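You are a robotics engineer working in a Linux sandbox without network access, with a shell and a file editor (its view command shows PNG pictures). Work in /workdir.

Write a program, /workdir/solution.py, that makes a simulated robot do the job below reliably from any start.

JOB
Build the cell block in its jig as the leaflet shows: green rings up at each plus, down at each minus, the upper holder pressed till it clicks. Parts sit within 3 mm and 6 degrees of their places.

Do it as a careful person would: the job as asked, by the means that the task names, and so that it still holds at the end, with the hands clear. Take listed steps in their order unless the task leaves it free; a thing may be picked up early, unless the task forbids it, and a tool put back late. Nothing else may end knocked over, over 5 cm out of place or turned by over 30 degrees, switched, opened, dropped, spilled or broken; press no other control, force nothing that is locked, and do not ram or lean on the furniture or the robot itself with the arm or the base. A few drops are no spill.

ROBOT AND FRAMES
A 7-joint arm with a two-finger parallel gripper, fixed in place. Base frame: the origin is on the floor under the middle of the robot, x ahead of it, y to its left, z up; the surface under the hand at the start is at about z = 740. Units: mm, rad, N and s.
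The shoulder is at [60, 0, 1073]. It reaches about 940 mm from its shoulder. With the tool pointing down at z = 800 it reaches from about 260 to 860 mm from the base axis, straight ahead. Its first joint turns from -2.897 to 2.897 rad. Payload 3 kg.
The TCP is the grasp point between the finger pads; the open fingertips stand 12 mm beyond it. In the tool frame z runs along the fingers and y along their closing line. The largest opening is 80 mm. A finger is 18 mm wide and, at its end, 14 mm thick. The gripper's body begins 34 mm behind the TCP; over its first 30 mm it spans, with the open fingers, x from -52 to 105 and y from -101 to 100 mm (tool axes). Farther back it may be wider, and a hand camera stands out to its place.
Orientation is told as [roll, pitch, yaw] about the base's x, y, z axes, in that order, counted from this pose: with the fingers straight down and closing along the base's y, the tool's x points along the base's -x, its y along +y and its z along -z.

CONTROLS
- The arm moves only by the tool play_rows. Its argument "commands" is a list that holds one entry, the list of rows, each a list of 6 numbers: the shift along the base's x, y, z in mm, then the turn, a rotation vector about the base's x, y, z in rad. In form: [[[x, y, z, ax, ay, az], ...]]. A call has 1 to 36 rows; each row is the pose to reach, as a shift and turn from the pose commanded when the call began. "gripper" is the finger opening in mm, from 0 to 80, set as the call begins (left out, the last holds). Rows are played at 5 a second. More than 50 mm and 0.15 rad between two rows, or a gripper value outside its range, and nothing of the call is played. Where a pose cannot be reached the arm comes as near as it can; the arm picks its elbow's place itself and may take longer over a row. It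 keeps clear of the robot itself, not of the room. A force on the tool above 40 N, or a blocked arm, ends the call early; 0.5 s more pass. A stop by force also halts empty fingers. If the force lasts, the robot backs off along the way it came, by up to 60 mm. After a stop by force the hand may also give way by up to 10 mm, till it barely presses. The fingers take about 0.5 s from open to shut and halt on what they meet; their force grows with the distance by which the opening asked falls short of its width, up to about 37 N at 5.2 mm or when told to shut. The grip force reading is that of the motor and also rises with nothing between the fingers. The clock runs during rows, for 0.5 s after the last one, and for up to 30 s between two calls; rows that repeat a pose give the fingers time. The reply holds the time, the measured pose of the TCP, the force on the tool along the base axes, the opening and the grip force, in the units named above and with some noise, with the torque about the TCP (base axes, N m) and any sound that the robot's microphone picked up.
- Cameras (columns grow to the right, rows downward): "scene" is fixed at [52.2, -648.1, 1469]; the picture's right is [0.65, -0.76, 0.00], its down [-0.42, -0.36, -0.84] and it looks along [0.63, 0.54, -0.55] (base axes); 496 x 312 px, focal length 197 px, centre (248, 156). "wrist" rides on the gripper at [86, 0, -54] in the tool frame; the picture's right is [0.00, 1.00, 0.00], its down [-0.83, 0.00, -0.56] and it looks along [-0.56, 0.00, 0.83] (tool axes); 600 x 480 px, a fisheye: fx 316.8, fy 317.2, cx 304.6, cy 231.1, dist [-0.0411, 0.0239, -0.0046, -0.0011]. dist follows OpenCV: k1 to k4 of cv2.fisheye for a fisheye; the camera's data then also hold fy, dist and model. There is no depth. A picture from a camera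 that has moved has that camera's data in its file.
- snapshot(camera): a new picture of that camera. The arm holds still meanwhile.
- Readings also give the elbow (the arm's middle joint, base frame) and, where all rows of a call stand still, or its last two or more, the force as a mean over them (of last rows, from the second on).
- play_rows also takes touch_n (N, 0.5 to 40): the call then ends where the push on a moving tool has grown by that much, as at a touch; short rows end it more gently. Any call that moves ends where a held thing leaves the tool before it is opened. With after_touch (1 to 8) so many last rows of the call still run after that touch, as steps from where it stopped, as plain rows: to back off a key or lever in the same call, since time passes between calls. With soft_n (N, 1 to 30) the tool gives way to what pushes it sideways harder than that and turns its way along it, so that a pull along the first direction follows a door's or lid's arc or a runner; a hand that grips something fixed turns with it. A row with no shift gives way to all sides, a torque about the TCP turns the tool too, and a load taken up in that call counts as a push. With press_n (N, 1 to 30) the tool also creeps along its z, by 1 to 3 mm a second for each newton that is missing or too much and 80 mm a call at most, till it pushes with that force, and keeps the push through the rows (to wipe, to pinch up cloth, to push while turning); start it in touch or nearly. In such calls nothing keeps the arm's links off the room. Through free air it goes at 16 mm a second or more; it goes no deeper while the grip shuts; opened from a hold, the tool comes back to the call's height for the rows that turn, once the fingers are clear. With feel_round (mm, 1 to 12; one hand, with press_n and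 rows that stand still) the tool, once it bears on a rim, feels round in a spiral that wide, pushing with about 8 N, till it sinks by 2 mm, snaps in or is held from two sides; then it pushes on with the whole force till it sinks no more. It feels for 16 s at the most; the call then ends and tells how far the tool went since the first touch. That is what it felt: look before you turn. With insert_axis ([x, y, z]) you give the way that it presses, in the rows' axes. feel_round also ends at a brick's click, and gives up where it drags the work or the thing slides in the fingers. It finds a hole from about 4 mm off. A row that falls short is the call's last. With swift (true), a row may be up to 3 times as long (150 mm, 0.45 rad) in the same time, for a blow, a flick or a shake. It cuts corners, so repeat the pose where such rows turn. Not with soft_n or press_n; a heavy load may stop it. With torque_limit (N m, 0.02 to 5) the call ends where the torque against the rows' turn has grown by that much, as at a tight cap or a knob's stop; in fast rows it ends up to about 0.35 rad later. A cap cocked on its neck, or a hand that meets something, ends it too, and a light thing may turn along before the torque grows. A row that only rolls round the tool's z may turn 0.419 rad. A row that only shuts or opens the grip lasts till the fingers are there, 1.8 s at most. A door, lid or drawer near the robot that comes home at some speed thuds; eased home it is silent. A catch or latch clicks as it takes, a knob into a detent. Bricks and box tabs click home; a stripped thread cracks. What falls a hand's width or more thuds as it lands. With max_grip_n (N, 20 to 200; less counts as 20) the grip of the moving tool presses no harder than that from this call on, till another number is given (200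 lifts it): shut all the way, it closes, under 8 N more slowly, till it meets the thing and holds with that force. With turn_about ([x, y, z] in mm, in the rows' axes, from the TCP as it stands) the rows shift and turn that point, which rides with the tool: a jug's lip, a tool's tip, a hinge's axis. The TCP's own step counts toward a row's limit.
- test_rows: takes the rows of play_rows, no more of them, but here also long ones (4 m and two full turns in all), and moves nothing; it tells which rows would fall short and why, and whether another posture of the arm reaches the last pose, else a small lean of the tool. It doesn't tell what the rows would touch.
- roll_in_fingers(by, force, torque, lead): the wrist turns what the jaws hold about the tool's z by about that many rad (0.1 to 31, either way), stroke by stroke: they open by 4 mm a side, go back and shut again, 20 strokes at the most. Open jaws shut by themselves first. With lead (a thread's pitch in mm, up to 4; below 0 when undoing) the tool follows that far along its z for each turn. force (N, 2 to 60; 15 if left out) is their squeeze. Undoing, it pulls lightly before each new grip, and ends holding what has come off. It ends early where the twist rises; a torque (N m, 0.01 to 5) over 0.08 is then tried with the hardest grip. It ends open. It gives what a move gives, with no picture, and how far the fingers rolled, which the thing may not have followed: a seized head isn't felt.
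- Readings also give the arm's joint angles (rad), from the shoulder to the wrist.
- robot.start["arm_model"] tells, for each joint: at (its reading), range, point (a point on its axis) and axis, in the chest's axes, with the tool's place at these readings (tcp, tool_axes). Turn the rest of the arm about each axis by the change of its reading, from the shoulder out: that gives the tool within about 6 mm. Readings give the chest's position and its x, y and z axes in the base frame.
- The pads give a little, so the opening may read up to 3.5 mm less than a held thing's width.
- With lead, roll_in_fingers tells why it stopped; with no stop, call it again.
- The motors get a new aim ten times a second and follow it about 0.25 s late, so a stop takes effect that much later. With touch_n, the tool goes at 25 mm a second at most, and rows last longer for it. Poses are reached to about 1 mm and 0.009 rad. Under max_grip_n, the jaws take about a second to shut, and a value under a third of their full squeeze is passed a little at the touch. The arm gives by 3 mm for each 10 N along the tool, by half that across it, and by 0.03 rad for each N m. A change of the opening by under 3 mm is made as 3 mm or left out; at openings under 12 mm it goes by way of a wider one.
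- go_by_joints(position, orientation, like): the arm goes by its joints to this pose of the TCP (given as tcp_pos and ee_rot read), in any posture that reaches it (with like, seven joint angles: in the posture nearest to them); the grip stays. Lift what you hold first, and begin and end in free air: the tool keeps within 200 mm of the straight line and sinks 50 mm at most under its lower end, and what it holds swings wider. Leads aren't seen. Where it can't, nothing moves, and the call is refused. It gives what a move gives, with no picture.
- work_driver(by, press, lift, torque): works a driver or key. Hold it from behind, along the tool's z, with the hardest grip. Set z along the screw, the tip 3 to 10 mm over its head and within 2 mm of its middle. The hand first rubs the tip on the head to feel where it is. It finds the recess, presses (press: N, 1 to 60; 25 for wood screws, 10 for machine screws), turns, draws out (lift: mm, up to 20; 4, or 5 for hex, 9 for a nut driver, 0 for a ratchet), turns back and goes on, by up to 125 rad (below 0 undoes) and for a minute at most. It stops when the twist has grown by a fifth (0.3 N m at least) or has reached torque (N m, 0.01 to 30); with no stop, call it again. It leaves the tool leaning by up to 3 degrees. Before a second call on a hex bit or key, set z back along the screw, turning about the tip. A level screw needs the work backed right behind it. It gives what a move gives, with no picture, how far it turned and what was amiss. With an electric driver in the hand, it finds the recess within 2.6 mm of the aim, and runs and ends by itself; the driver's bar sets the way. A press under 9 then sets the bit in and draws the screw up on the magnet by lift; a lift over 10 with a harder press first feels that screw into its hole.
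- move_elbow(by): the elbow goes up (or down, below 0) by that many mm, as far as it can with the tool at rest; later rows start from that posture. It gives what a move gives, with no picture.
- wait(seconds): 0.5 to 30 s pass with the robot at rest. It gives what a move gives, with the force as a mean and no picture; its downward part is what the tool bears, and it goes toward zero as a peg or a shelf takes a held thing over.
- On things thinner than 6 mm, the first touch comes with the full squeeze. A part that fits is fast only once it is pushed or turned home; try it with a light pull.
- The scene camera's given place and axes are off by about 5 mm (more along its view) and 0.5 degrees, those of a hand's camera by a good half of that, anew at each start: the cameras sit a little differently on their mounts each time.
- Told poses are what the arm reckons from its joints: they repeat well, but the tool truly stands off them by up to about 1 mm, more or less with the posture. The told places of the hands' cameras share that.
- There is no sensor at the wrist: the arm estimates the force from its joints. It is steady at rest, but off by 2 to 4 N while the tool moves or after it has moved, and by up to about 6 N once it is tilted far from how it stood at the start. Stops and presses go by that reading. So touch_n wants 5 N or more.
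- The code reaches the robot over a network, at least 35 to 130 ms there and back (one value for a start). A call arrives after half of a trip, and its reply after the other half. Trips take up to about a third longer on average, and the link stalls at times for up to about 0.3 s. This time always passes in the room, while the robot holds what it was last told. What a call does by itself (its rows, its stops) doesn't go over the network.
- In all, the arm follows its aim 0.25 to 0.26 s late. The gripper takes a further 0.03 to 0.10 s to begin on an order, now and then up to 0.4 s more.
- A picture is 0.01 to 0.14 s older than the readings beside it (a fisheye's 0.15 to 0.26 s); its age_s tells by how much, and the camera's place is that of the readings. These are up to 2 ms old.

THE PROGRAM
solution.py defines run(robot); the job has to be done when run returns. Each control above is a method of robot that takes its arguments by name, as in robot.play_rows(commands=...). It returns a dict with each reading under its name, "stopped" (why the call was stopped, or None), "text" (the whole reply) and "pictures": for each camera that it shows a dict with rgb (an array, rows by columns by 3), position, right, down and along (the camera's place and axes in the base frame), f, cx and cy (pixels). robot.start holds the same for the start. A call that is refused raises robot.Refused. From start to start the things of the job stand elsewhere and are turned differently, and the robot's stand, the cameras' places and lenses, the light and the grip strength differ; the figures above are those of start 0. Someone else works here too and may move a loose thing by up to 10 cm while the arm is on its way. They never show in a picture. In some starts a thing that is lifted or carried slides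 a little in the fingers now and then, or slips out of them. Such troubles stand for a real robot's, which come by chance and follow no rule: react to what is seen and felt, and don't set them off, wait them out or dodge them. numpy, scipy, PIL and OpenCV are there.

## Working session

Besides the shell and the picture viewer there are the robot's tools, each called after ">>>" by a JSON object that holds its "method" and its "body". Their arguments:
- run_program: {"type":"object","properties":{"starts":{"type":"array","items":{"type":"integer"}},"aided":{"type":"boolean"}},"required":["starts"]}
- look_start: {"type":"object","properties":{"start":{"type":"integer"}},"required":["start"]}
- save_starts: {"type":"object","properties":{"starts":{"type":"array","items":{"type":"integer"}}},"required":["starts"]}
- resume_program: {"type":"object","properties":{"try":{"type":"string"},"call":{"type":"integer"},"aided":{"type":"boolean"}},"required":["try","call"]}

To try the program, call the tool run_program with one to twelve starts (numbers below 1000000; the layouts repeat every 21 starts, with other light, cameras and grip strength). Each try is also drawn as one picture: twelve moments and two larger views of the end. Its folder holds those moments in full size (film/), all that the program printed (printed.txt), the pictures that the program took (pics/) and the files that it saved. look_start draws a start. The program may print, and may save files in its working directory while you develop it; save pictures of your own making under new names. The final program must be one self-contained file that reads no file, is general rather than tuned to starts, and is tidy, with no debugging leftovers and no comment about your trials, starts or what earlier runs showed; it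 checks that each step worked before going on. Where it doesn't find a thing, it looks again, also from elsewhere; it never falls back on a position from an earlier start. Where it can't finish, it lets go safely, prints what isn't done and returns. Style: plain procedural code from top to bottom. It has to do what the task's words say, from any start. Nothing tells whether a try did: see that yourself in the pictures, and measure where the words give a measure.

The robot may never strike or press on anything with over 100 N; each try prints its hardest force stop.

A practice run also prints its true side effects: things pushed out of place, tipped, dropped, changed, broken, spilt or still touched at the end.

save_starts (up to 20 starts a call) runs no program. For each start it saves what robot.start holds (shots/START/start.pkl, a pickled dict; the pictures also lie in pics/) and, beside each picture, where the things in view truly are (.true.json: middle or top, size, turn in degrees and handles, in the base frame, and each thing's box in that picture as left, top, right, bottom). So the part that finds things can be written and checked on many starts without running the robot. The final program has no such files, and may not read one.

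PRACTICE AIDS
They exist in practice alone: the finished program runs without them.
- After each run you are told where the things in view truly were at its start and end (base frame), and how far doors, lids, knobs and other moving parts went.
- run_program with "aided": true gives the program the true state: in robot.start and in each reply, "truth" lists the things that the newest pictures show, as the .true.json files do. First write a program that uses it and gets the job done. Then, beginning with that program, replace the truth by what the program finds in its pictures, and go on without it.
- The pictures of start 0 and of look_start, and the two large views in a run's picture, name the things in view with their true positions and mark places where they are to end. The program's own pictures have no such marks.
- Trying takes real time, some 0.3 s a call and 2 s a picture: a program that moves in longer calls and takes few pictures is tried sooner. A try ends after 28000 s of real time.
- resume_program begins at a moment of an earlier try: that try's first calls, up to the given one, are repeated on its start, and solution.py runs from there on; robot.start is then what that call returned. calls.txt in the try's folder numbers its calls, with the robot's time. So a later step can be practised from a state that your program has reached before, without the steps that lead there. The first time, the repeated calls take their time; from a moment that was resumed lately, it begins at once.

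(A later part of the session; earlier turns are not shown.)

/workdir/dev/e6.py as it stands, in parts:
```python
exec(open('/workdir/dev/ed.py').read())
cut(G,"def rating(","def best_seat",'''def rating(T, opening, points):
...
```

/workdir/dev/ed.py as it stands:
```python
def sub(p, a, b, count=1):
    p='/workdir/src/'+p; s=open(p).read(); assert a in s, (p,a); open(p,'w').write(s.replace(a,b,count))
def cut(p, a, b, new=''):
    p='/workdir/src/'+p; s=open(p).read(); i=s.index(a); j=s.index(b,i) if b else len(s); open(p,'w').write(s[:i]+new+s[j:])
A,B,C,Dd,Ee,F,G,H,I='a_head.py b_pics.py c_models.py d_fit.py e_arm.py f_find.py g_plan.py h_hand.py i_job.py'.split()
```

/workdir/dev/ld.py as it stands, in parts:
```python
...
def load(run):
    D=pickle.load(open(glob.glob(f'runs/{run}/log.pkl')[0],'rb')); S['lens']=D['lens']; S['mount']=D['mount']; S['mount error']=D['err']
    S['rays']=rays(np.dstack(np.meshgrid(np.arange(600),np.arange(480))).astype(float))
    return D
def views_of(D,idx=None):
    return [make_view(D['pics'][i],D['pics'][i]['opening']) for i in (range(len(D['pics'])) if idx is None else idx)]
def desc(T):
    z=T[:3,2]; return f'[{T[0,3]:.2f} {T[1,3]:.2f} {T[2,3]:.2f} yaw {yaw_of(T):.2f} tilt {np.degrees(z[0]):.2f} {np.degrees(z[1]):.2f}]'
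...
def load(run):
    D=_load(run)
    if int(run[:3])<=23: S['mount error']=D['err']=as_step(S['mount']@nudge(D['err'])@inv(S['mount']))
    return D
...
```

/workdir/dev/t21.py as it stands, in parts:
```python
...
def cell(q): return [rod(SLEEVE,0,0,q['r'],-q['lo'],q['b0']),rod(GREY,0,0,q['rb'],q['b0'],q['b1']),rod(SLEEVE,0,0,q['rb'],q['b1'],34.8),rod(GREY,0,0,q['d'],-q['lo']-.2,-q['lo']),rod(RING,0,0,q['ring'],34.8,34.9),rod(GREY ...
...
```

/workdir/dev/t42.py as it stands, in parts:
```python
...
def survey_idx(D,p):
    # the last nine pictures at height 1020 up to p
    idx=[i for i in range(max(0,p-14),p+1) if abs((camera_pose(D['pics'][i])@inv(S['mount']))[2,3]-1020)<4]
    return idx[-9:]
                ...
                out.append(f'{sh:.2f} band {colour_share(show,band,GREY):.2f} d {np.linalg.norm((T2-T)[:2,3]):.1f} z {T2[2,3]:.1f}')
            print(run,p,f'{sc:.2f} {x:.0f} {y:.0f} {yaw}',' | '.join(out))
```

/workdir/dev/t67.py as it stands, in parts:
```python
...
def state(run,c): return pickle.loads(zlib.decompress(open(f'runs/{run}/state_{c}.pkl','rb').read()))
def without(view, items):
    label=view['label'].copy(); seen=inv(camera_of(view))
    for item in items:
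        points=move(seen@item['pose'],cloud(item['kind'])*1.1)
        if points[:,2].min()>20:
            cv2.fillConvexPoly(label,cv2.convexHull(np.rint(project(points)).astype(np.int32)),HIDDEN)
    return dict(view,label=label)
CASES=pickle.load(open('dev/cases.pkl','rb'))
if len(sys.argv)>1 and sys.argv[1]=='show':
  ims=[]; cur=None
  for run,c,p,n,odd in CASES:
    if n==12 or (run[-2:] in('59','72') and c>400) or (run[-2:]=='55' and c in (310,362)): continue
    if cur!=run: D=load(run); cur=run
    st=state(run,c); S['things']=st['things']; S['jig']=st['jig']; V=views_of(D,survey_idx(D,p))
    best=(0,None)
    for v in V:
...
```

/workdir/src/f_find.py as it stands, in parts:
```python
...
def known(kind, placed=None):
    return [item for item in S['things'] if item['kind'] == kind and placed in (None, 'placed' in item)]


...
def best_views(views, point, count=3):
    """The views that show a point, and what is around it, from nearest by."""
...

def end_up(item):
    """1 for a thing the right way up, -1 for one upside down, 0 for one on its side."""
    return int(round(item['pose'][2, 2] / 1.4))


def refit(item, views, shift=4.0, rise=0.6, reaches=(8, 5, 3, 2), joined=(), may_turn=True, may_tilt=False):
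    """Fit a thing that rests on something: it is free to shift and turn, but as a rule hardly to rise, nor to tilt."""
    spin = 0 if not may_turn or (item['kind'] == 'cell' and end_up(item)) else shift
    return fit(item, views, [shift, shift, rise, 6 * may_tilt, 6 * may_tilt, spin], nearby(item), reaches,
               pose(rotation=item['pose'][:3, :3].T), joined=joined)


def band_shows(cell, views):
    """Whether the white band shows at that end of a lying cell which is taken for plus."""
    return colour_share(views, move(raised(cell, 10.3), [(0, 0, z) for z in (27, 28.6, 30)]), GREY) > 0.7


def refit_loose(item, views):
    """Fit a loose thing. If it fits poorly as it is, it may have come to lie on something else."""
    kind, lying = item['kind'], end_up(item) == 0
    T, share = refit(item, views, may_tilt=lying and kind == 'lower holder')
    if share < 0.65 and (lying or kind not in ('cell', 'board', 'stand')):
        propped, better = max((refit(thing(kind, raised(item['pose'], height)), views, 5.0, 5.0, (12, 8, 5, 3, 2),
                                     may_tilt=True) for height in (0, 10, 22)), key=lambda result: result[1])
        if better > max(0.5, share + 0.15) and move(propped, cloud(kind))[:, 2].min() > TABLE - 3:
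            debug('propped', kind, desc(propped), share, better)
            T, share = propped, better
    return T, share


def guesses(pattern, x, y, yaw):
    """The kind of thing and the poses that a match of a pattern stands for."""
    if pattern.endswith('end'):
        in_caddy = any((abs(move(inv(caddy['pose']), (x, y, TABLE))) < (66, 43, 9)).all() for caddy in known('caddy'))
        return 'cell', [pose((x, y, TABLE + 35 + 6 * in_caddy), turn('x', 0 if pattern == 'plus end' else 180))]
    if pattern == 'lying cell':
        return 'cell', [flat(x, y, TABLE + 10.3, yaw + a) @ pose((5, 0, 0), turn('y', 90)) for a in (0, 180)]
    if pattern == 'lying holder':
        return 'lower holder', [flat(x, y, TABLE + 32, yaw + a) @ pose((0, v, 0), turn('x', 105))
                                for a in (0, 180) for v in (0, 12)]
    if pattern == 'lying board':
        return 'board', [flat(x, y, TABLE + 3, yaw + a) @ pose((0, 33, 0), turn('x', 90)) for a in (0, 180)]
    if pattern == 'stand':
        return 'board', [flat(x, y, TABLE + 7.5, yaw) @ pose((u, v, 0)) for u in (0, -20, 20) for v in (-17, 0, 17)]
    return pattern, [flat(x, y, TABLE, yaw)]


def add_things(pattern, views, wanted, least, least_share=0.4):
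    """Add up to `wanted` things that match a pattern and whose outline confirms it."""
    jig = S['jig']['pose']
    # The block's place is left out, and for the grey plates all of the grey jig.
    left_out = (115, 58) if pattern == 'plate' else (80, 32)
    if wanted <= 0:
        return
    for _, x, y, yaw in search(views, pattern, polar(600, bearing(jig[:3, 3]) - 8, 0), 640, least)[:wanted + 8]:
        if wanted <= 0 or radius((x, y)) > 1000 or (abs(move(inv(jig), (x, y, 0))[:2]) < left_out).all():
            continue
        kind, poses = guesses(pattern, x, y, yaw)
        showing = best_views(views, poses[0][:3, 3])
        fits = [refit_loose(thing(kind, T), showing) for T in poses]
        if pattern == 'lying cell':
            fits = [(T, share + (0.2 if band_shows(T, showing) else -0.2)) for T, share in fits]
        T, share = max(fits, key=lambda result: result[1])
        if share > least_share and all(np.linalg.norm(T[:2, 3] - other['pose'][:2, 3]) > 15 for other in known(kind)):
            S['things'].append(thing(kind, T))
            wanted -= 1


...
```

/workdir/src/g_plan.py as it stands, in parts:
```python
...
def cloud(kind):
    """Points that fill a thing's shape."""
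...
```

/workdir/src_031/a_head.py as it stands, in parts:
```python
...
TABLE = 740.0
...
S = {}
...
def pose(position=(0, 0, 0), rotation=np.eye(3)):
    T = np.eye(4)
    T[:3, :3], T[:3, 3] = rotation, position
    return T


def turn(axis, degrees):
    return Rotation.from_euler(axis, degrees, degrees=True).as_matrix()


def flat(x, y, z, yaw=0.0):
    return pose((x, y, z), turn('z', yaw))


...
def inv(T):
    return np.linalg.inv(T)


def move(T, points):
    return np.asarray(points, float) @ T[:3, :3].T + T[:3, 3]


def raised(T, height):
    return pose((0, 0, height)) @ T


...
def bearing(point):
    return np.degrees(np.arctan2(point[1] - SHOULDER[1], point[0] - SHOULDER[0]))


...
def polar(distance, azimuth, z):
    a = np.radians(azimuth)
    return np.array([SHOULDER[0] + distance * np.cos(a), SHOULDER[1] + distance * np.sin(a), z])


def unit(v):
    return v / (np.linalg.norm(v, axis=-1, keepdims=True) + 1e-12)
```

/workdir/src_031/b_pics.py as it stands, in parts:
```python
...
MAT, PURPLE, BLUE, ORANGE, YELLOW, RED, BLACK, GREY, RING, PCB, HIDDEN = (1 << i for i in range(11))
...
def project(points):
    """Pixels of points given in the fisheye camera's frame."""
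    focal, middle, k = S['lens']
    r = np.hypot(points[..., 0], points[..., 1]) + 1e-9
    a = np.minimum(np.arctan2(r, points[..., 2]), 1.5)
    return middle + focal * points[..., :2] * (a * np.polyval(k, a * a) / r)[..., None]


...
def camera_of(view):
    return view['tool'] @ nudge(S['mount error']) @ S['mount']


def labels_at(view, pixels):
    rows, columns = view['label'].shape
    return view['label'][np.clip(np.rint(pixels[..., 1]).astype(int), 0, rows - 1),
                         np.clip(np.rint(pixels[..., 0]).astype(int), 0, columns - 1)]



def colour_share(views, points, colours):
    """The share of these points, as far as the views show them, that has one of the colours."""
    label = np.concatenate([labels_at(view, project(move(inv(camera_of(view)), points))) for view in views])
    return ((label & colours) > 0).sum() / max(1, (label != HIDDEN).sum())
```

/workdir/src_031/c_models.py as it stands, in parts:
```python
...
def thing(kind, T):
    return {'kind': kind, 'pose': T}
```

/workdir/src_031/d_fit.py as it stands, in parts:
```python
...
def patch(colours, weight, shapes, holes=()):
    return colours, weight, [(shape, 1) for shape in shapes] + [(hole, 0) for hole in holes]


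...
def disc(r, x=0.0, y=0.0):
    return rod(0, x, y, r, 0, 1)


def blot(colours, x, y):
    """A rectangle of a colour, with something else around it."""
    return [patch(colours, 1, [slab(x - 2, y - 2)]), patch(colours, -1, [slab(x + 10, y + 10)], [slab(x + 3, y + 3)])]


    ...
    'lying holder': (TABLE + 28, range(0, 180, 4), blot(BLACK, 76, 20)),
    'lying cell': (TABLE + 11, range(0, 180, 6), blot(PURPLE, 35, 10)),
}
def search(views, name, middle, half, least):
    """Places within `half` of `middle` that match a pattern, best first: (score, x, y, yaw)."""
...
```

View /workdir/dev/a.png

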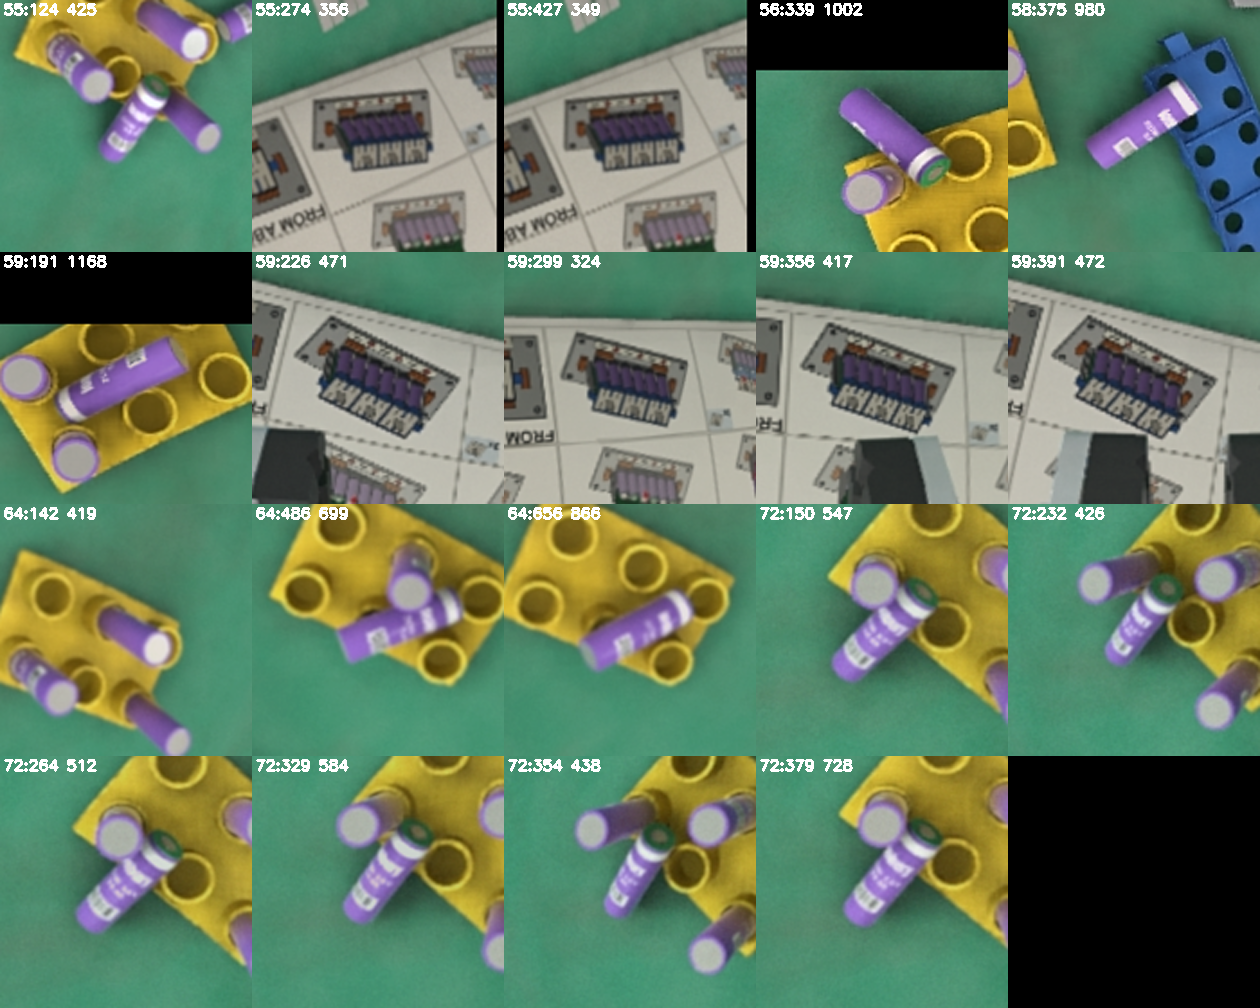

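```bash
cd /workdir; cat > /tmp/e.py <<'E'
exec(open('/workdir/dev/ed.py').read())
sub(Dd,"""    'lying cell': (TABLE + 11, range(0, 180, 6), blot(PURPLE, 35, 10)),""",
"""    'stray cell': (TABLE + 17, [0], [patch(PURPLE, 1, [disc(14)]), patch(PURPLE, 0, [disc(35)])]),""")
sub(F,'''def end_up(item):
    """1 for a thing the right way up, -1 for one upside down, 0 for one on its side."""
    return int(round(item['pose'][2, 2] / 1.4))
''','''def without(view, items):
    """The view with these things blotted out."""
    label = view['label'].copy()
    for item in items:
        points = move(inv(camera_of(view)) @ item['pose'], 1.1 * cloud(item['kind']))
        if points[:, 2].min() > 20:
            cv2.fillConvexPoly(label, cv2.convexHull(np.rint(project(points)).astype(np.int32)), HIDDEN)
    return dict(view, label=label)


def end_up(item):
    """1 for a thing the right way up, -1 for one upside down, 0 for one on its side or for a leaning cell."""
    up = item['pose'][2, 2]
    return int(np.sign(up)) if abs(up) > (0.97 if item['kind'] == 'cell' else 0.7) else 0
''')
cut(F,'def band_shows','def add_things','''def band_shows(cell, views):
    """Whether the white band shows at that end of a cell which is taken for plus."""
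    sight = unit(move(inv(cell), camera_of(views[0])[:3, 3]) * (1, 1, 0))
    return colour_share(views[:1], move(cell, 10.3 * sight + [(0, 0, z) for z in (27, 28.6, 30)]), GREY) > 0.6


def refit_loose(item, views):
    """Fit a loose thing. If it fits poorly as it is, it may have come to lie on something else."""
    kind, lying = item['kind'], end_up(item) == 0
    askew = 0.04 < abs(item['pose'][2, 2]) < 0.997
    T, share = refit(item, views, rise=3.0 if askew else 0.6, may_tilt=askew)
    if share < 0.65 and (lying or kind not in ('cell', 'board', 'stand')):
        propped, better = max((refit(thing(kind, raised(item['pose'], height)), views, 5.0, 5.0, (12, 8, 5, 3, 2),
                                     may_tilt=True) for height in (0, 10, 22)), key=lambda result: result[1])
        if better > max(0.5, share + 0.15) and move(propped, cloud(kind))[:, 2].min() > TABLE - 3:
            debug('propped', kind, desc(propped), share, better)
            T, share = propped, better
    return T, share


def sleeve_line(x, y, views):
    """The middle and the axis of a cell near this place: the line that best keeps to its colour in all the views."""
    random = np.random.default_rng(0)
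    maps = [dict(view, label=cv2.GaussianBlur((view['label'] == PURPLE) + 0.3 * (view['label'] == HIDDEN), (0, 0), 4))
            for view in (without(view, known('cell')) for view in views)]
    lines = np.array([[(x, y, TABLE + 25), (0, 0, 0)]])
    for shift, swing in ((22, 1), (8, 0.3), (4, 0.12), (2, 0.06)):
        lines = lines[random.integers(len(lines), size=6000)] + random.normal(size=(6000, 2, 3)) * [[shift], [swing]]
        lines[:, 1] = unit(lines[:, 1])
        points = lines[:, :1] + np.linspace(-31, 31, 9)[:, None] * lines[:, 1:]
        score = sum(np.sqrt(labels_at(view, project(move(inv(camera_of(view)), points)))).sum(1) for view in maps)
        lines = lines[np.argsort(-score * (points[..., 2].min(1) > TABLE))[:30]]
    return lines[0]


def guesses(pattern, x, y, yaw, views):
    """The kind of thing and the poses that a match of a pattern stands for."""
    if pattern.endswith('end'):
        in_caddy = any((abs(move(inv(caddy['pose']), (x, y, TABLE))) < (66, 43, 9)).all() for caddy in known('caddy'))
        return 'cell', [pose((x, y, TABLE + 35 + 6 * in_caddy), turn('x', 0 if pattern == 'plus end' else 180))]
    if pattern == 'stray cell':
        middle, axis = sleeve_line(x, y, views)
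        yaw, tilt = np.degrees([np.arctan2(axis[1], axis[0]), np.arccos(axis[2])])
        rests = [(middle[2], tilt), (TABLE + 10.3, 90) if abs(axis[2]) < 0.7 else (TABLE + 35, 180 * (axis[2] < 0))]
        return 'cell', [pose((*middle[:2], z), turn('ZY', [yaw, tilt + flip])) @ pose((0, 0, 3))
                        for z, tilt in rests for flip in (0, 180)]
    if pattern == 'lying holder':
        return 'lower holder', [flat(x, y, TABLE + 32, yaw + a) @ pose((0, v, 0), turn('x', 105))
                                for a in (0, 180) for v in (0, 12)]
    if pattern == 'lying board':
        return 'board', [flat(x, y, TABLE + 3, yaw + a) @ pose((0, 33, 0), turn('x', 90)) for a in (0, 180)]
    if pattern == 'stand':
        return 'board', [flat(x, y, TABLE + 7.5, yaw) @ pose((u, v, 0)) for u in (0, -20, 20) for v in (-17, 0, 17)]
    return pattern, [flat(x, y, TABLE, yaw)]


''')
E
python /tmp/e.py; cat > dev/t68.py <<'E'
sys=__import__('sys'); args=sys.argv[1:]; sys.argv=sys.argv[:1]
exec(open('dev/t67.py').read())
def debug(*a): pass
cur=None
for run,c,p,n,odd in CASES[int(args[0])::2]:
    if run<'032' or (run[-2:] in('59','72') and c>400): continue
    st=state(run,c); old=[t for t in st['things'] if t['kind']=='cell' and not end_up(t)]
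    if n==12 and not old: continue
    if cur!=run: D=load(run); cur=run
    S['things']=[t for t in st['things'] if not any(t is o for o in old)]; S['jig']=st['jig']; V=views_of(D,survey_idx(D,p))
    t0=time.time(); M=[without(v,known('cell')) for v in V]
    C=search(M,'stray cell',polar(600,bearing(S['jig']['pose'][:3,3])-8,0),640,0.15)
    print(run[-2:],c,'want',12-len(known('cell')),'old',[ (t['pose'][:3,3].round(),t['pose'][:3,2].round(2)) for t in old].__repr__().replace('array',''))
    for sc,x,y,yaw in C[:12-len(known('cell'))+1]:
        show=best_views(V,np.array([x,y,757.]),4)
        k,P=guesses('stray cell',x,y,yaw,show)
        R=[refit_loose(thing(k,T),show[:3]) for T in P]
        b=[band_shows(T,show) for T,s in R]; j=int(np.argmax([s+.2*bb for (T,s),bb in zip(R,b)]))
        print('     ',f'{sc:.2f}',x.round(),y.round(),R[j][0][:3,3].round(),R[j][0][:3,2].round(2),[f'{s:.2f}'+'b'*int(bb) for (T,s),bb in zip(R,b)],f'{time.time()-t0:.0f}s',flush=True)
E
(timeout 550 python dev/t68.py 0 > /tmp/o0 2>&1 & timeout 550 python dev/t68.py 1 > /tmp/o1 2>&1; wait); cat /tmp/o0 /tmp/o1 | tr -d "'" | cut -c1-150
```

```text
54 325 want 1 old [(([674., 424., 761.]), ([ 0.74, -0.53,  0.4 ]))]
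      0.80 672.0 429.0 [671. 425. 762.] [ 0.51  0.31 -0.8 ] [0.26, 0.18, 0.13, 0.06] 2s
      0.49 950.0 87.0 [933.  88. 770.] [ 0.  0. -1.] [0.33, 0.20, 0.15b, 0.07] 3s
54 504 want 2 old [(([342., 390., 750.]), ([1.  , 0.07, 0.  ])), (([ 806., -287.,  751.]), ([-0.21, -0.98,  0.  ]))]
      0.87 324.0 385.0 [342. 390. 750.] [1.   0.04 0.04] [0.80b, 0.61, 0.80b, 0.64] 1s
      0.87 802.0 -289.0 [ 806. -287.  752.] [-0.21 -0.98  0.  ] [0.51, 0.54b, 0.48, 0.53b] 2s
      0.41 952.0 95.0 [911.  92. 772.] [-0.  0. -1.] [0.11, 0.29, 0.10, 0.10b] 3s
55 124 want 2 old [(([654., 473., 750.]), ([-0.73,  0.68,  0.  ]))]
      0.71 650.0 470.0 [650. 465. 764.] [ 0.09  0.62 -0.78] [0.45b, 0.37, 0.23, 0.16] 2s
      0.68 770.0 406.0 [773. 403. 773.] [-0. -0. -1.] [0.27, 0.34, 0.09b, 0.14b] 3s
      0.53 930.0 38.0 [897.  33. 801.] [-0.34  0.67  0.66] [0.30, 0.30, 0.07, 0.09b] 4s
55 310 want 2 old [(([436., 408., 751.]), ([ 0.97, -0.26,  0.  ]))]
      0.86 434.0 403.0 [436. 408. 751.] [ 0.96 -0.26  0.  ] [0.64b, 0.24, 0.61b, 0.44] 2s
      0.64 770.0 405.0 [764. 402. 763.] [-0.9  -0.15  0.4 ] [0.35b, 0.39, 0.51b, 0.23] 3s
      0.44 930.0 31.0 [906.  29. 788.] [ 0.22 -0.86 -0.46] [0.27, 0.32, 0.08b, 0.09] 5s
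55 427 want 1 old []
      0.73 770.0 405.0 [761. 395. 750.] [0.69 0.72 0.  ] [0.28, 0.21, 0.28b, 0.12] 3s
      0.53 930.0 29.0 [914.  35. 771.] [-0.  0. -1.] [0.22, 0.29, 0.09, 0.14b] 3s
55 497 want 1 old [(([765., 402., 762.]), ([-0.9 , -0.15,  0.4 ]))]
      0.69 770.0 405.0 [767. 399. 766.] [ 0.56  0.44 -0.7 ] [0.25, 0.38, 0.10b, 0.15b] 1s
      0.56 932.0 35.0 [902.  36. 796.] [-0.24  0.8   0.55] [0.32, 0.29, 0.06b, 0.04b] 2s
55 698 want 1 old [(([582., -77., 750.]), ([ 0.48, -0.88,  0.  ]))]
      0.85 582.0 -85.0 [582. -77. 750.] [ 0.48 -0.88 -0.01] [0.71b, 0.37, 0.70b, 0.42] 3s
      0.45 928.0 21.0 [906.  30. 789.] [ 0.17 -0.89 -0.42] [0.26, 0.35, 0.08b, 0.07] 4s
56 405 want 1 old [(([ 661., -186.,  762.]), ([0.77, 0.5 , 0.4 ]))]
      0.84 660.0 -188.0 [ 661. -186.  762.] [0.77 0.5  0.4 ] [0.51, 0.67b, 0.19, 0.65b] 2s
      0.42 918.0 172.0 [894. 173. 792.] [-0.46  0.3   0.84] [0.19, 0.20, 0.19, 0.17] 3s
57 277 want 1 old [(([625.,   2., 751.]), ([0.88, 0.48, 0.  ]))]
      0.83 610.0 -5.0 [624.   2. 750.] [0.88 0.48 0.  ] [0.81b, 0.31, 0.84b, 0.38b] 1s
      0.47 806.0 -477.0 [ 789. -463.  786.] [ 0.9   0.29 -0.33] [0.21, 0.29, 0.13, 0.15] 2s
57 714 want 1 old [(([649., -95., 750.]), ([-0.9 , -0.44,  0.  ]))]
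      0.85 640.0 -97.0 [649. -95. 750.] [-0.9  -0.43 -0.  ] [0.65, 0.44, 0.62, 0.60b] 2s
      0.43 806.0 -475.0 [ 790. -464.  751.] [-0.96  0.28 -0.  ] [0.25, 0.19, 0.13, 0.12b] 3s
58 213 want 2 old [(([583., 293., 750.]), ([-0.83,  0.55,  0.  ])), (([712., -97., 760.]), ([-0.42,  0.85,  0.32]))]
      0.88 572.0 295.0 [583. 293. 750.] [-0.83  0.55 -0.  ] [0.66, 0.49, 0.64, 0.64b] 3s
      0.80 712.0 -101.0 [712. -97. 760.] [-0.43  0.85  0.32] [0.37, 0.46, 0.63b, 0.22] 5s
      0.41 918.0 157.0 [898. 154. 750.] [-0.7  -0.71  0.  ] [0.29, 0.31, 0.11b, 0.06] 6s
58 375 want 1 old []
      0.79 712.0 -99.0 [711. -97. 760.] [-0.43  0.84  0.32] [0.31, 0.59, 0.57b, 0.25] 3s
      0.38 918.0 153.0 [898. 162. 788.] [ 0.31  0.95 -0.01] [0.37, 0.27, 0.19, 0.12] 4s
59 191 want 2 old [(([722., 114., 750.]), ([-0.96,  0.27,  0.  ]))]
      0.65 687.0 -80.0 [682. -68. 770.] [ 0.33 -0.84 -0.42] [0.23, 0.53b, 0.25, 0.54b] 3s
      0.64 723.0 112.0 [722. 114. 750.] [-0.96  0.27  0.  ] [0.28, 0.51, 0.65b, 0.54] 5s
      0.44 955.0 298.0 [928. 291. 751.] [-0.79 -0.62  0.  ] [0.19, 0.25, 0.13b, 0.16] 6s
59 299 want 3 old [(([369., 503., 749.]), ([-0.02,  1.  ,  0.  ])), (([722., 114., 750.]), ([-0.96,  0.28,  0.  ]))]
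      0.80 369.0 502.0 [369. 503. 749.] [-0.02  1.    0.  ] [0.45, 0.84b, 0.39b, 0.84b] 2s
      0.64 723.0 112.0 [722. 114. 750.] [-0.96  0.28  0.  ] [0.27, 0.51, 0.65b, 0.48] 4s
      0.44 953.0 292.0 [928. 292. 791.] [ 0.28  0.96 -0.01] [0.20, 0.35, 0.11b, 0.11] 5s
      0.27 1143.0 520.0 [1152.  450.  795.] [0.43 0.45 0.78] [0.00, 0.00, 0.00, 0.00] 5s
59 391 want 3 old [(([395., 566., 749.]), ([-0.16,  0.99,  0.  ])), (([722., 114., 750.]), ([-0.96,  0.27,  0.  ]))]
      0.80 397.0 556.0 [395. 566. 749.] [-0.16  0.99 -0.  ] [0.45, 0.88b, 0.47, 0.90b] 1s
      0.66 723.0 112.0 [722. 114. 750.] [-0.96  0.27  0.  ] [0.51b, 0.56, 0.57b, 0.53] 4s
      0.46 955.0 300.0 [928. 292. 791.] [ 0.28  0.96 -0.02] [0.28, 0.29b, 0.10b, 0.12] 5s
60 130 want 1 old [(([601., 474., 751.]), ([ 0.05, -1.  ,  0.  ]))]
      0.73 597.0 474.0 [601. 474. 751.] [ 0.05 -1.    0.  ] [0.36, 0.46, 0.61b, 0.43] 3s
      0.37 947.0 200.0 [923. 188. 788.] [0.31 0.94 0.09] [0.26, 0.26b, 0.08b, 0.10] 4s
61 246 want 1 old [(([650., 386., 764.]), ([-0.82,  0.41, -0.39]))]
      0.82 648.0 389.0 [650. 385. 764.] [-0.82  0.41 -0.4 ] [0.68b, 0.22, 0.12, 0.15] 1s
      0.55 954.0 187.0 [926. 198. 752.] [-0.97  0.25  0.  ] [0.24, 0.29, 0.09b, 0.11] 3s
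61 431 want 1 old [(([351., 376., 751.]), ([1.  , 0.09, 0.  ]))]
      0.74 352.0 373.0 [346. 360. 775.] [-0.28 -0.53  0.8 ] [0.38, 0.30, 0.14b, 0.15] 2s
      0.60 952.0 193.0 [937. 189. 776.] [ 0.61  0.39 -0.69] [0.39, 0.20, 0.14, 0.15b] 3s
63 417 want 1 old [(([ 635., -117.,  751.]), ([ 0.24, -0.97,  0.  ]))]
      0.91 633.0 -123.0 [ 635. -117.  751.] [ 0.24 -0.97  0.  ] [0.68b, 0.37, 0.67b, 0.43] 1s
      0.34 959.0 189.0 [931. 164. 752.] [-0.75 -0.66  0.  ] [0.21, 0.31, 0.13b, 0.16] 3s
64 142 want 2 old [(([ 846., -114.,  751.]), ([ 0.97, -0.24,  0.  ]))]
      0.83 848.0 -116.0 [ 846. -114.  751.] [ 0.97 -0.24  0.  ] [0.55b, 0.35, 0.56b, 0.35] 4s
      0.34 680.0 386.0 [676. 378. 785.] [ 0.01  0.07 -1.  ] [0.45, 0.22b, 0.40, 0.23b] 4s
      0.32 890.0 172.0 [874. 176. 751.] [-0.65 -0.76 -0.  ] [0.21, 0.18, 0.08, 0.05b] 5s
64 429 want 1 old [(([707., 389., 774.]), ([-0.69,  0.65, -0.31]))]
      0.66 710.0 396.0 [708. 387. 775.] [-0.11  0.52 -0.85] [0.26, 0.17, 0.18, 0.10] 1s
      0.42 1242.0 -6.0 [1225.   -5.  750.] [ 1.  -0.1 -0. ] [0.00, 0.00, 0.23, 0.26] 2s
64 540 want 3 old [(([ 653., -153.,  750.]), ([ 0.47, -0.88,  0.  ])), (([636., 232., 757.]), ([ 0.12,  0.97, -0.21])), (([708., 388., 773.]), ([-0.68
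      0.86 636.0 224.0 [636. 232. 757.] [ 0.12  0.97 -0.21] [0.78b, 0.55, 0.78b, 0.56] 3s
      0.83 652.0 -154.0 [ 653. -153.  750.] [ 0.47 -0.88  0.  ] [0.54b, 0.47, 0.54b, 0.47] 5s
      0.75 716.0 390.0 [708. 389. 775.] [-0.46 -0.25  0.85] [0.23, 0.24, 0.06, 0.05] 5s
      0.31 896.0 174.0 [874. 178. 751.] [-0.77 -0.64 -0.  ] [0.20, 0.19, 0.07, 0.04b] 7s
64 715 want 1 old [(([707., 389., 774.]), ([-0.7 ,  0.65, -0.3 ]))]
      0.66 714.0 392.0 [707. 386. 771.] [ 0.29  0.4  -0.87] [0.14, 0.19b, 0.09, 0.19] 2s
      0.27 898.0 192.0 [876. 185. 791.] [ 0.47  0.88 -0.  ] [0.13, 0.17b, 0.03b, 0.05] 3s
72 181 want 2 old [(([556., 413., 753.]), ([-0.79, -0.62,  0.  ])), (([656., 366., 764.]), ([-0.9 ,  0.15,  0.41]))]
      0.86 552.0 411.0 [556. 413. 760.] [-0.76 -0.63  0.13] [0.55, 0.47b, 0.64, 0.47b] 2s
      0.70 658.0 367.0 [658. 362. 768.] [ 0.38  0.32 -0.87] [0.33, 0.36, 0.23, 0.25] 3s
      0.36 946.0 107.0 [907. 102. 772.] [ 0. -0. -1.] [0.19, 0.18, 0.10b, 0.06] 4s
72 264 want 2 old [(([556., 414., 753.]), ([-0.8 , -0.59,  0.  ]))]
      0.86 556.0 415.0 [556. 414. 754.] [-0.79 -0.61 -0.08] [0.59, 0.62b, 0.73, 0.57b] 2s
      0.59 660.0 367.0 [656. 366. 763.] [-0.9   0.16  0.4 ] [0.47, 0.37b, 0.22, 0.56b] 3s
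      0.33 950.0 123.0 [922. 112. 791.] [0.28 0.94 0.22] [0.23, 0.29, 0.08b, 0.12] 4s
72 354 want 1 old []
      0.67 670.0 361.0 [666. 359. 763.] [-0.92  0.09  0.38] [0.48, 0.40b, 0.19, 0.51b] 2s
      0.36 948.0 111.0 [924. 112. 789.] [ 0.43  0.9  -0.02] [0.19, 0.30, 0.08b, 0.13] 3s
54 359 want 2 old [(([ 806., -287.,  752.]), ([-0.21, -0.98,  0.  ])), (([674., 424., 763.]), ([ 0.73, -0.53,  0.42]))]
      0.83 802.0 -287.0 [ 803. -286.  758.] [ 0.19 -0.74 -0.64] [0.33b, 0.25, 0.12, 0.11] 2s
      0.83 672.0 429.0 [674. 424. 763.] [ 0.73 -0.53  0.42] [0.49, 0.33, 0.23, 0.59b] 4s
      0.39 950.0 79.0 [929.  90. 751.] [-0.94  0.34  0.  ] [0.17, 0.24, 0.10b, 0.12] 5s
55 63 want 1 old [(([655., 473., 750.]), ([-0.73,  0.68,  0.  ]))]
      0.71 652.0 471.0 [651. 471. 759.] [ 0.18  0.46 -0.87] [0.26, 0.32, 0.12, 0.16] 2s
      0.47 930.0 29.0 [906.  30. 789.] [ 0.13 -0.92 -0.37] [0.33, 0.23, 0.06b, 0.08b] 3s
55 274 want 2 old [(([440., 408., 751.]), ([ 0.96, -0.26,  0.  ]))]
      0.82 440.0 403.0 [441. 394. 766.] [ 0.12  0.6  -0.79] [0.35, 0.25, 0.12, 0.10] 1s
      0.73 770.0 405.0 [772. 407. 773.] [-0. -0. -1.] [0.22, 0.22, 0.07, 0.09b] 2s
      0.50 930.0 29.0 [913.  34. 772.] [-0.  0. -1.] [0.20, 0.30, 0.08, 0.11b] 3s
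55 362 want 2 old [(([385., 496., 750.]), ([-0.37,  0.93,  0.  ]))]
      0.81 384.0 497.0 [382. 488. 764.] [ 0.09  0.67 -0.74] [0.45, 0.40, 0.19, 0.11] 1s
      0.70 770.0 405.0 [771. 414. 752.] [ 0.37  0.39 -0.84] [0.26, 0.39, 0.10b, 0.12b] 2s
      0.56 930.0 35.0 [901.  36. 796.] [ 0.26 -0.83 -0.49] [0.34, 0.26, 0.08, 0.09b] 3s
55 448 want 1 old [(([764., 402., 763.]), ([-0.9 , -0.15,  0.4 ]))]
      0.65 770.0 405.0 [764. 402. 763.] [-0.9  -0.15  0.4 ] [0.42, 0.35b, 0.22, 0.52b] 2s
      0.45 928.0 21.0 [907.  30. 788.] [ 0.12 -0.93 -0.36] [0.35, 0.26, 0.07, 0.09b] 3s
56 339 want 1 old []
      0.82 650.0 -194.0 [ 661. -186.  763.] [0.76 0.5  0.41] [0.44b, 0.55, 0.58b, 0.25] 2s
      0.42 916.0 168.0 [897. 167. 783.] [ 0.4   0.87 -0.3 ] [0.32, 0.21, 0.15, 0.11b] 3s
57 230 want 1 old [(([ 456., -460.,  750.]), ([0.78, 0.62, 0.  ]))]
      0.84 450.0 -461.0 [ 456. -460.  750.] [0.78 0.62 0.01] [0.39, 0.71b, 0.44, 0.71b] 2s
      0.48 804.0 -479.0 [ 763. -470.  770.] [-0.  0. -1.] [0.25, 0.27, 0.11, 0.11b] 3s
58 179 want 1 old [(([712., -97., 759.]), ([-0.42,  0.85,  0.32]))]
      0.79 712.0 -99.0 [712. -97. 759.] [-0.42  0.85  0.32] [0.56, 0.35, 0.27, 0.67b] 4s
      0.37 920.0 167.0 [896. 152. 787.] [0.27 0.96 0.07] [0.21, 0.33, 0.08b, 0.17] 5s
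58 306 want 2 old [(([397., 406., 751.]), ([-1.  , -0.01,  0.  ])), (([711., -97., 760.]), ([-0.42,  0.85,  0.31]))]
      0.79 398.0 401.0 [396. 395. 763.] [ 0.18  0.69 -0.7 ] [0.49, 0.38, 0.19, 0.14] 1s
      0.78 714.0 -103.0 [711. -97. 760.] [-0.42  0.85  0.31] [0.34, 0.52, 0.60b, 0.24] 3s
      0.35 920.0 153.0 [895. 162. 791.] [0.18 0.97 0.19] [0.33, 0.28, 0.10, 0.09b] 4s
58 396 want 1 old [(([711., -97., 761.]), ([-0.42,  0.85,  0.32]))]
      0.80 712.0 -101.0 [711. -97. 760.] [-0.42  0.85  0.32] [0.46, 0.37, 0.20, 0.61b] 2s
      0.35 920.0 157.0 [896. 154. 750.] [-0.76 -0.65 -0.  ] [0.29, 0.26, 0.15, 0.10b] 3s
59 156 want 1 old [(([722., 114., 750.]), ([-0.96,  0.28,  0.  ]))]
      0.64 723.0 112.0 [722. 114. 750.] [-0.96  0.27  0.03] [0.50, 0.65b, 0.49, 0.64b] 4s
      0.40 953.0 282.0 [928. 292. 791.] [ 0.32  0.95 -0.05] [0.23, 0.31, 0.07b, 0.11] 5s
59 226 want 3 old [(([722., 114., 750.]), ([-0.96,  0.27,  0.  ])), (([682., -68., 770.]), ([ 0.33, -0.85, -0.42]))]
      0.66 723.0 112.0 [722. 114. 750.] [-0.96  0.27  0.  ] [0.44b, 0.54, 0.62b, 0.54] 4s
      0.61 687.0 -74.0 [682. -68. 769.] [ 0.33 -0.84 -0.43] [0.70b, 0.26, 0.70b, 0.20] 5s
      0.46 953.0 296.0 [927. 286. 753.] [-0.8 -0.6  0. ] [0.24, 0.30, 0.12b, 0.10] 6s
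      0.15 1221.0 470.0 [1182.  565.  772.] [-0.69 -0.43  0.58] [0.00, 0.00, 0.00, 0.00] 6s
59 356 want 3 old [(([392., 527., 749.]), ([0.35, 0.94, 0.  ])), (([722., 114., 750.]), ([-0.96,  0.27,  0.  ]))]
      0.80 393.0 526.0 [392. 527. 749.] [ 0.34  0.94 -0.01] [0.45, 0.86b, 0.48b, 0.86b] 2s
      0.63 723.0 112.0 [722. 114. 750.] [-0.96  0.27  0.  ] [0.25, 0.51, 0.65b, 0.51] 4s
      0.46 953.0 286.0 [926. 289. 752.] [-0.78 -0.62 -0.  ] [0.29, 0.17, 0.14, 0.14b] 5s
61 398 want 1 old [(([356., 375., 752.]), ([1. , 0.1, 0. ]))]
      0.68 356.0 371.0 [358. 367. 772.] [-0.14  0.37 -0.92] [0.21b, 0.32b, 0.12, 0.17] 2s
      0.53 952.0 189.0 [942. 206. 770.] [ 0.63 -0.05 -0.77] [0.22, 0.35, 0.11b, 0.12b] 2s
63 225 want 1 old [(([529., -32., 750.]), ([-0.99, -0.15,  0.  ]))]
      0.81 533.0 -31.0 [529. -32. 750.] [-0.99 -0.15 -0.  ] [0.53, 0.35, 0.49, 0.51b] 3s
      0.32 955.0 163.0 [921. 170. 807.] [ 0.54  0.05 -0.84] [0.28, 0.23, 0.06b, 0.13] 3s
63 519 want 1 old [(([358., 441., 751.]), ([ 1.  , -0.05,  0.  ]))]
      0.90 359.0 437.0 [358. 441. 752.] [ 1.   -0.03 -0.02] [0.44, 0.67b, 0.52, 0.65b] 2s
      0.34 957.0 159.0 [932. 167. 790.] [0.31 0.93 0.19] [0.33, 0.23, 0.18, 0.10b] 3s
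64 257 want 1 old [(([ 846., -114.,  751.]), ([ 0.97, -0.24,  0.  ]))]
      0.82 836.0 -112.0 [ 846. -114.  751.] [ 0.97 -0.24  0.  ] [0.55b, 0.35, 0.56b, 0.33] 3s
      0.41 1290.0 62.0 [1261.   34.  757.] [ 0.81 -0.37 -0.46] [0.47b, 0.17, 0.34, 0.23] 3s
64 357 want 1 old [(([433., 388., 750.]), ([ 0.56, -0.83,  0.  ]))]
      0.87 432.0 382.0 [433. 379. 760.] [ 0.2   0.54 -0.82] [0.49, 0.36, 0.08, 0.05] 2s
      0.31 894.0 182.0 [872. 177. 750.] [-0.59 -0.8   0.  ] [0.18, 0.18, 0.03b, 0.09] 3s
64 486 want 2 old [(([636., 231., 756.]), ([ 0.12,  0.97, -0.21]))]
      0.86 634.0 216.0 [636. 232. 756.] [ 0.12  0.97 -0.21] [0.55b, 0.83b, 0.56b, 0.84b] 3s
      0.64 714.0 392.0 [707. 385. 775.] [ 0.29  0.46 -0.84] [0.23b, 0.20, 0.22b, 0.08] 4s
      0.29 900.0 192.0 [868. 185. 751.] [-0.62 -0.78  0.  ] [0.14, 0.20, 0.05b, 0.07] 5s
64 656 want 2 old [(([416., 376., 751.]), ([-0.96,  0.28,  0.  ]))]
      0.86 422.0 372.0 [416. 376. 752.] [-0.96  0.28  0.  ] [0.50, 0.50, 0.70b, 0.51] 2s
      0.65 710.0 396.0 [708. 389. 773.] [-0.68  0.65 -0.33] [0.30, 0.56b, 0.14, 0.57b] 4s
      0.46 1296.0 66.0 [1269.   63.  750.] [ 1.   -0.03 -0.  ] [0.00, 0.00, 0.21, 0.39] 4s
72 150 want 1 old []
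      0.62 660.0 367.0 [656. 366. 763.] [-0.9   0.16  0.4 ] [0.36b, 0.33, 0.59b, 0.25] 2s
      0.33 946.0 103.0 [925. 105. 751.] [-0.79 -0.61  0.  ] [0.26, 0.25, 0.11, 0.09b] 3s
72 232 want 2 old [(([556., 413., 752.]), ([-0.8, -0.6,  0. ]))]
      0.85 552.0 411.0 [556. 414. 754.] [-0.79 -0.61 -0.11] [0.65, 0.63b, 0.72, 0.58b] 1s
      0.63 662.0 367.0 [662. 365. 759.] [-0.75 -0.01  0.67] [0.34b, 0.38, 0.18b, 0.23] 3s
      0.36 950.0 113.0 [926. 116. 750.] [-0.91 -0.41  0.  ] [0.21, 0.11, 0.11, 0.12b] 4s
72 329 want 1 old []
      0.66 670.0 361.0 [669. 359. 777.] [-0. -0.  1.] [0.29, 0.31, 0.28, 0.20b] 2s
      0.36 942.0 97.0 [907.  96. 771.] [-0.  0. -1.] [0.23, 0.26, 0.10, 0.08b] 2s
72 379 want 1 old []
      0.65 670.0 361.0 [673. 359. 757.] [-0.81  0.03  0.59] [0.37b, 0.36, 0.41, 0.23] 2s
      0.32 950.0 109.0 [924. 103. 751.] [-0.79 -0.62 -0.  ] [0.26, 0.18, 0.13, 0.07b] 3s
```

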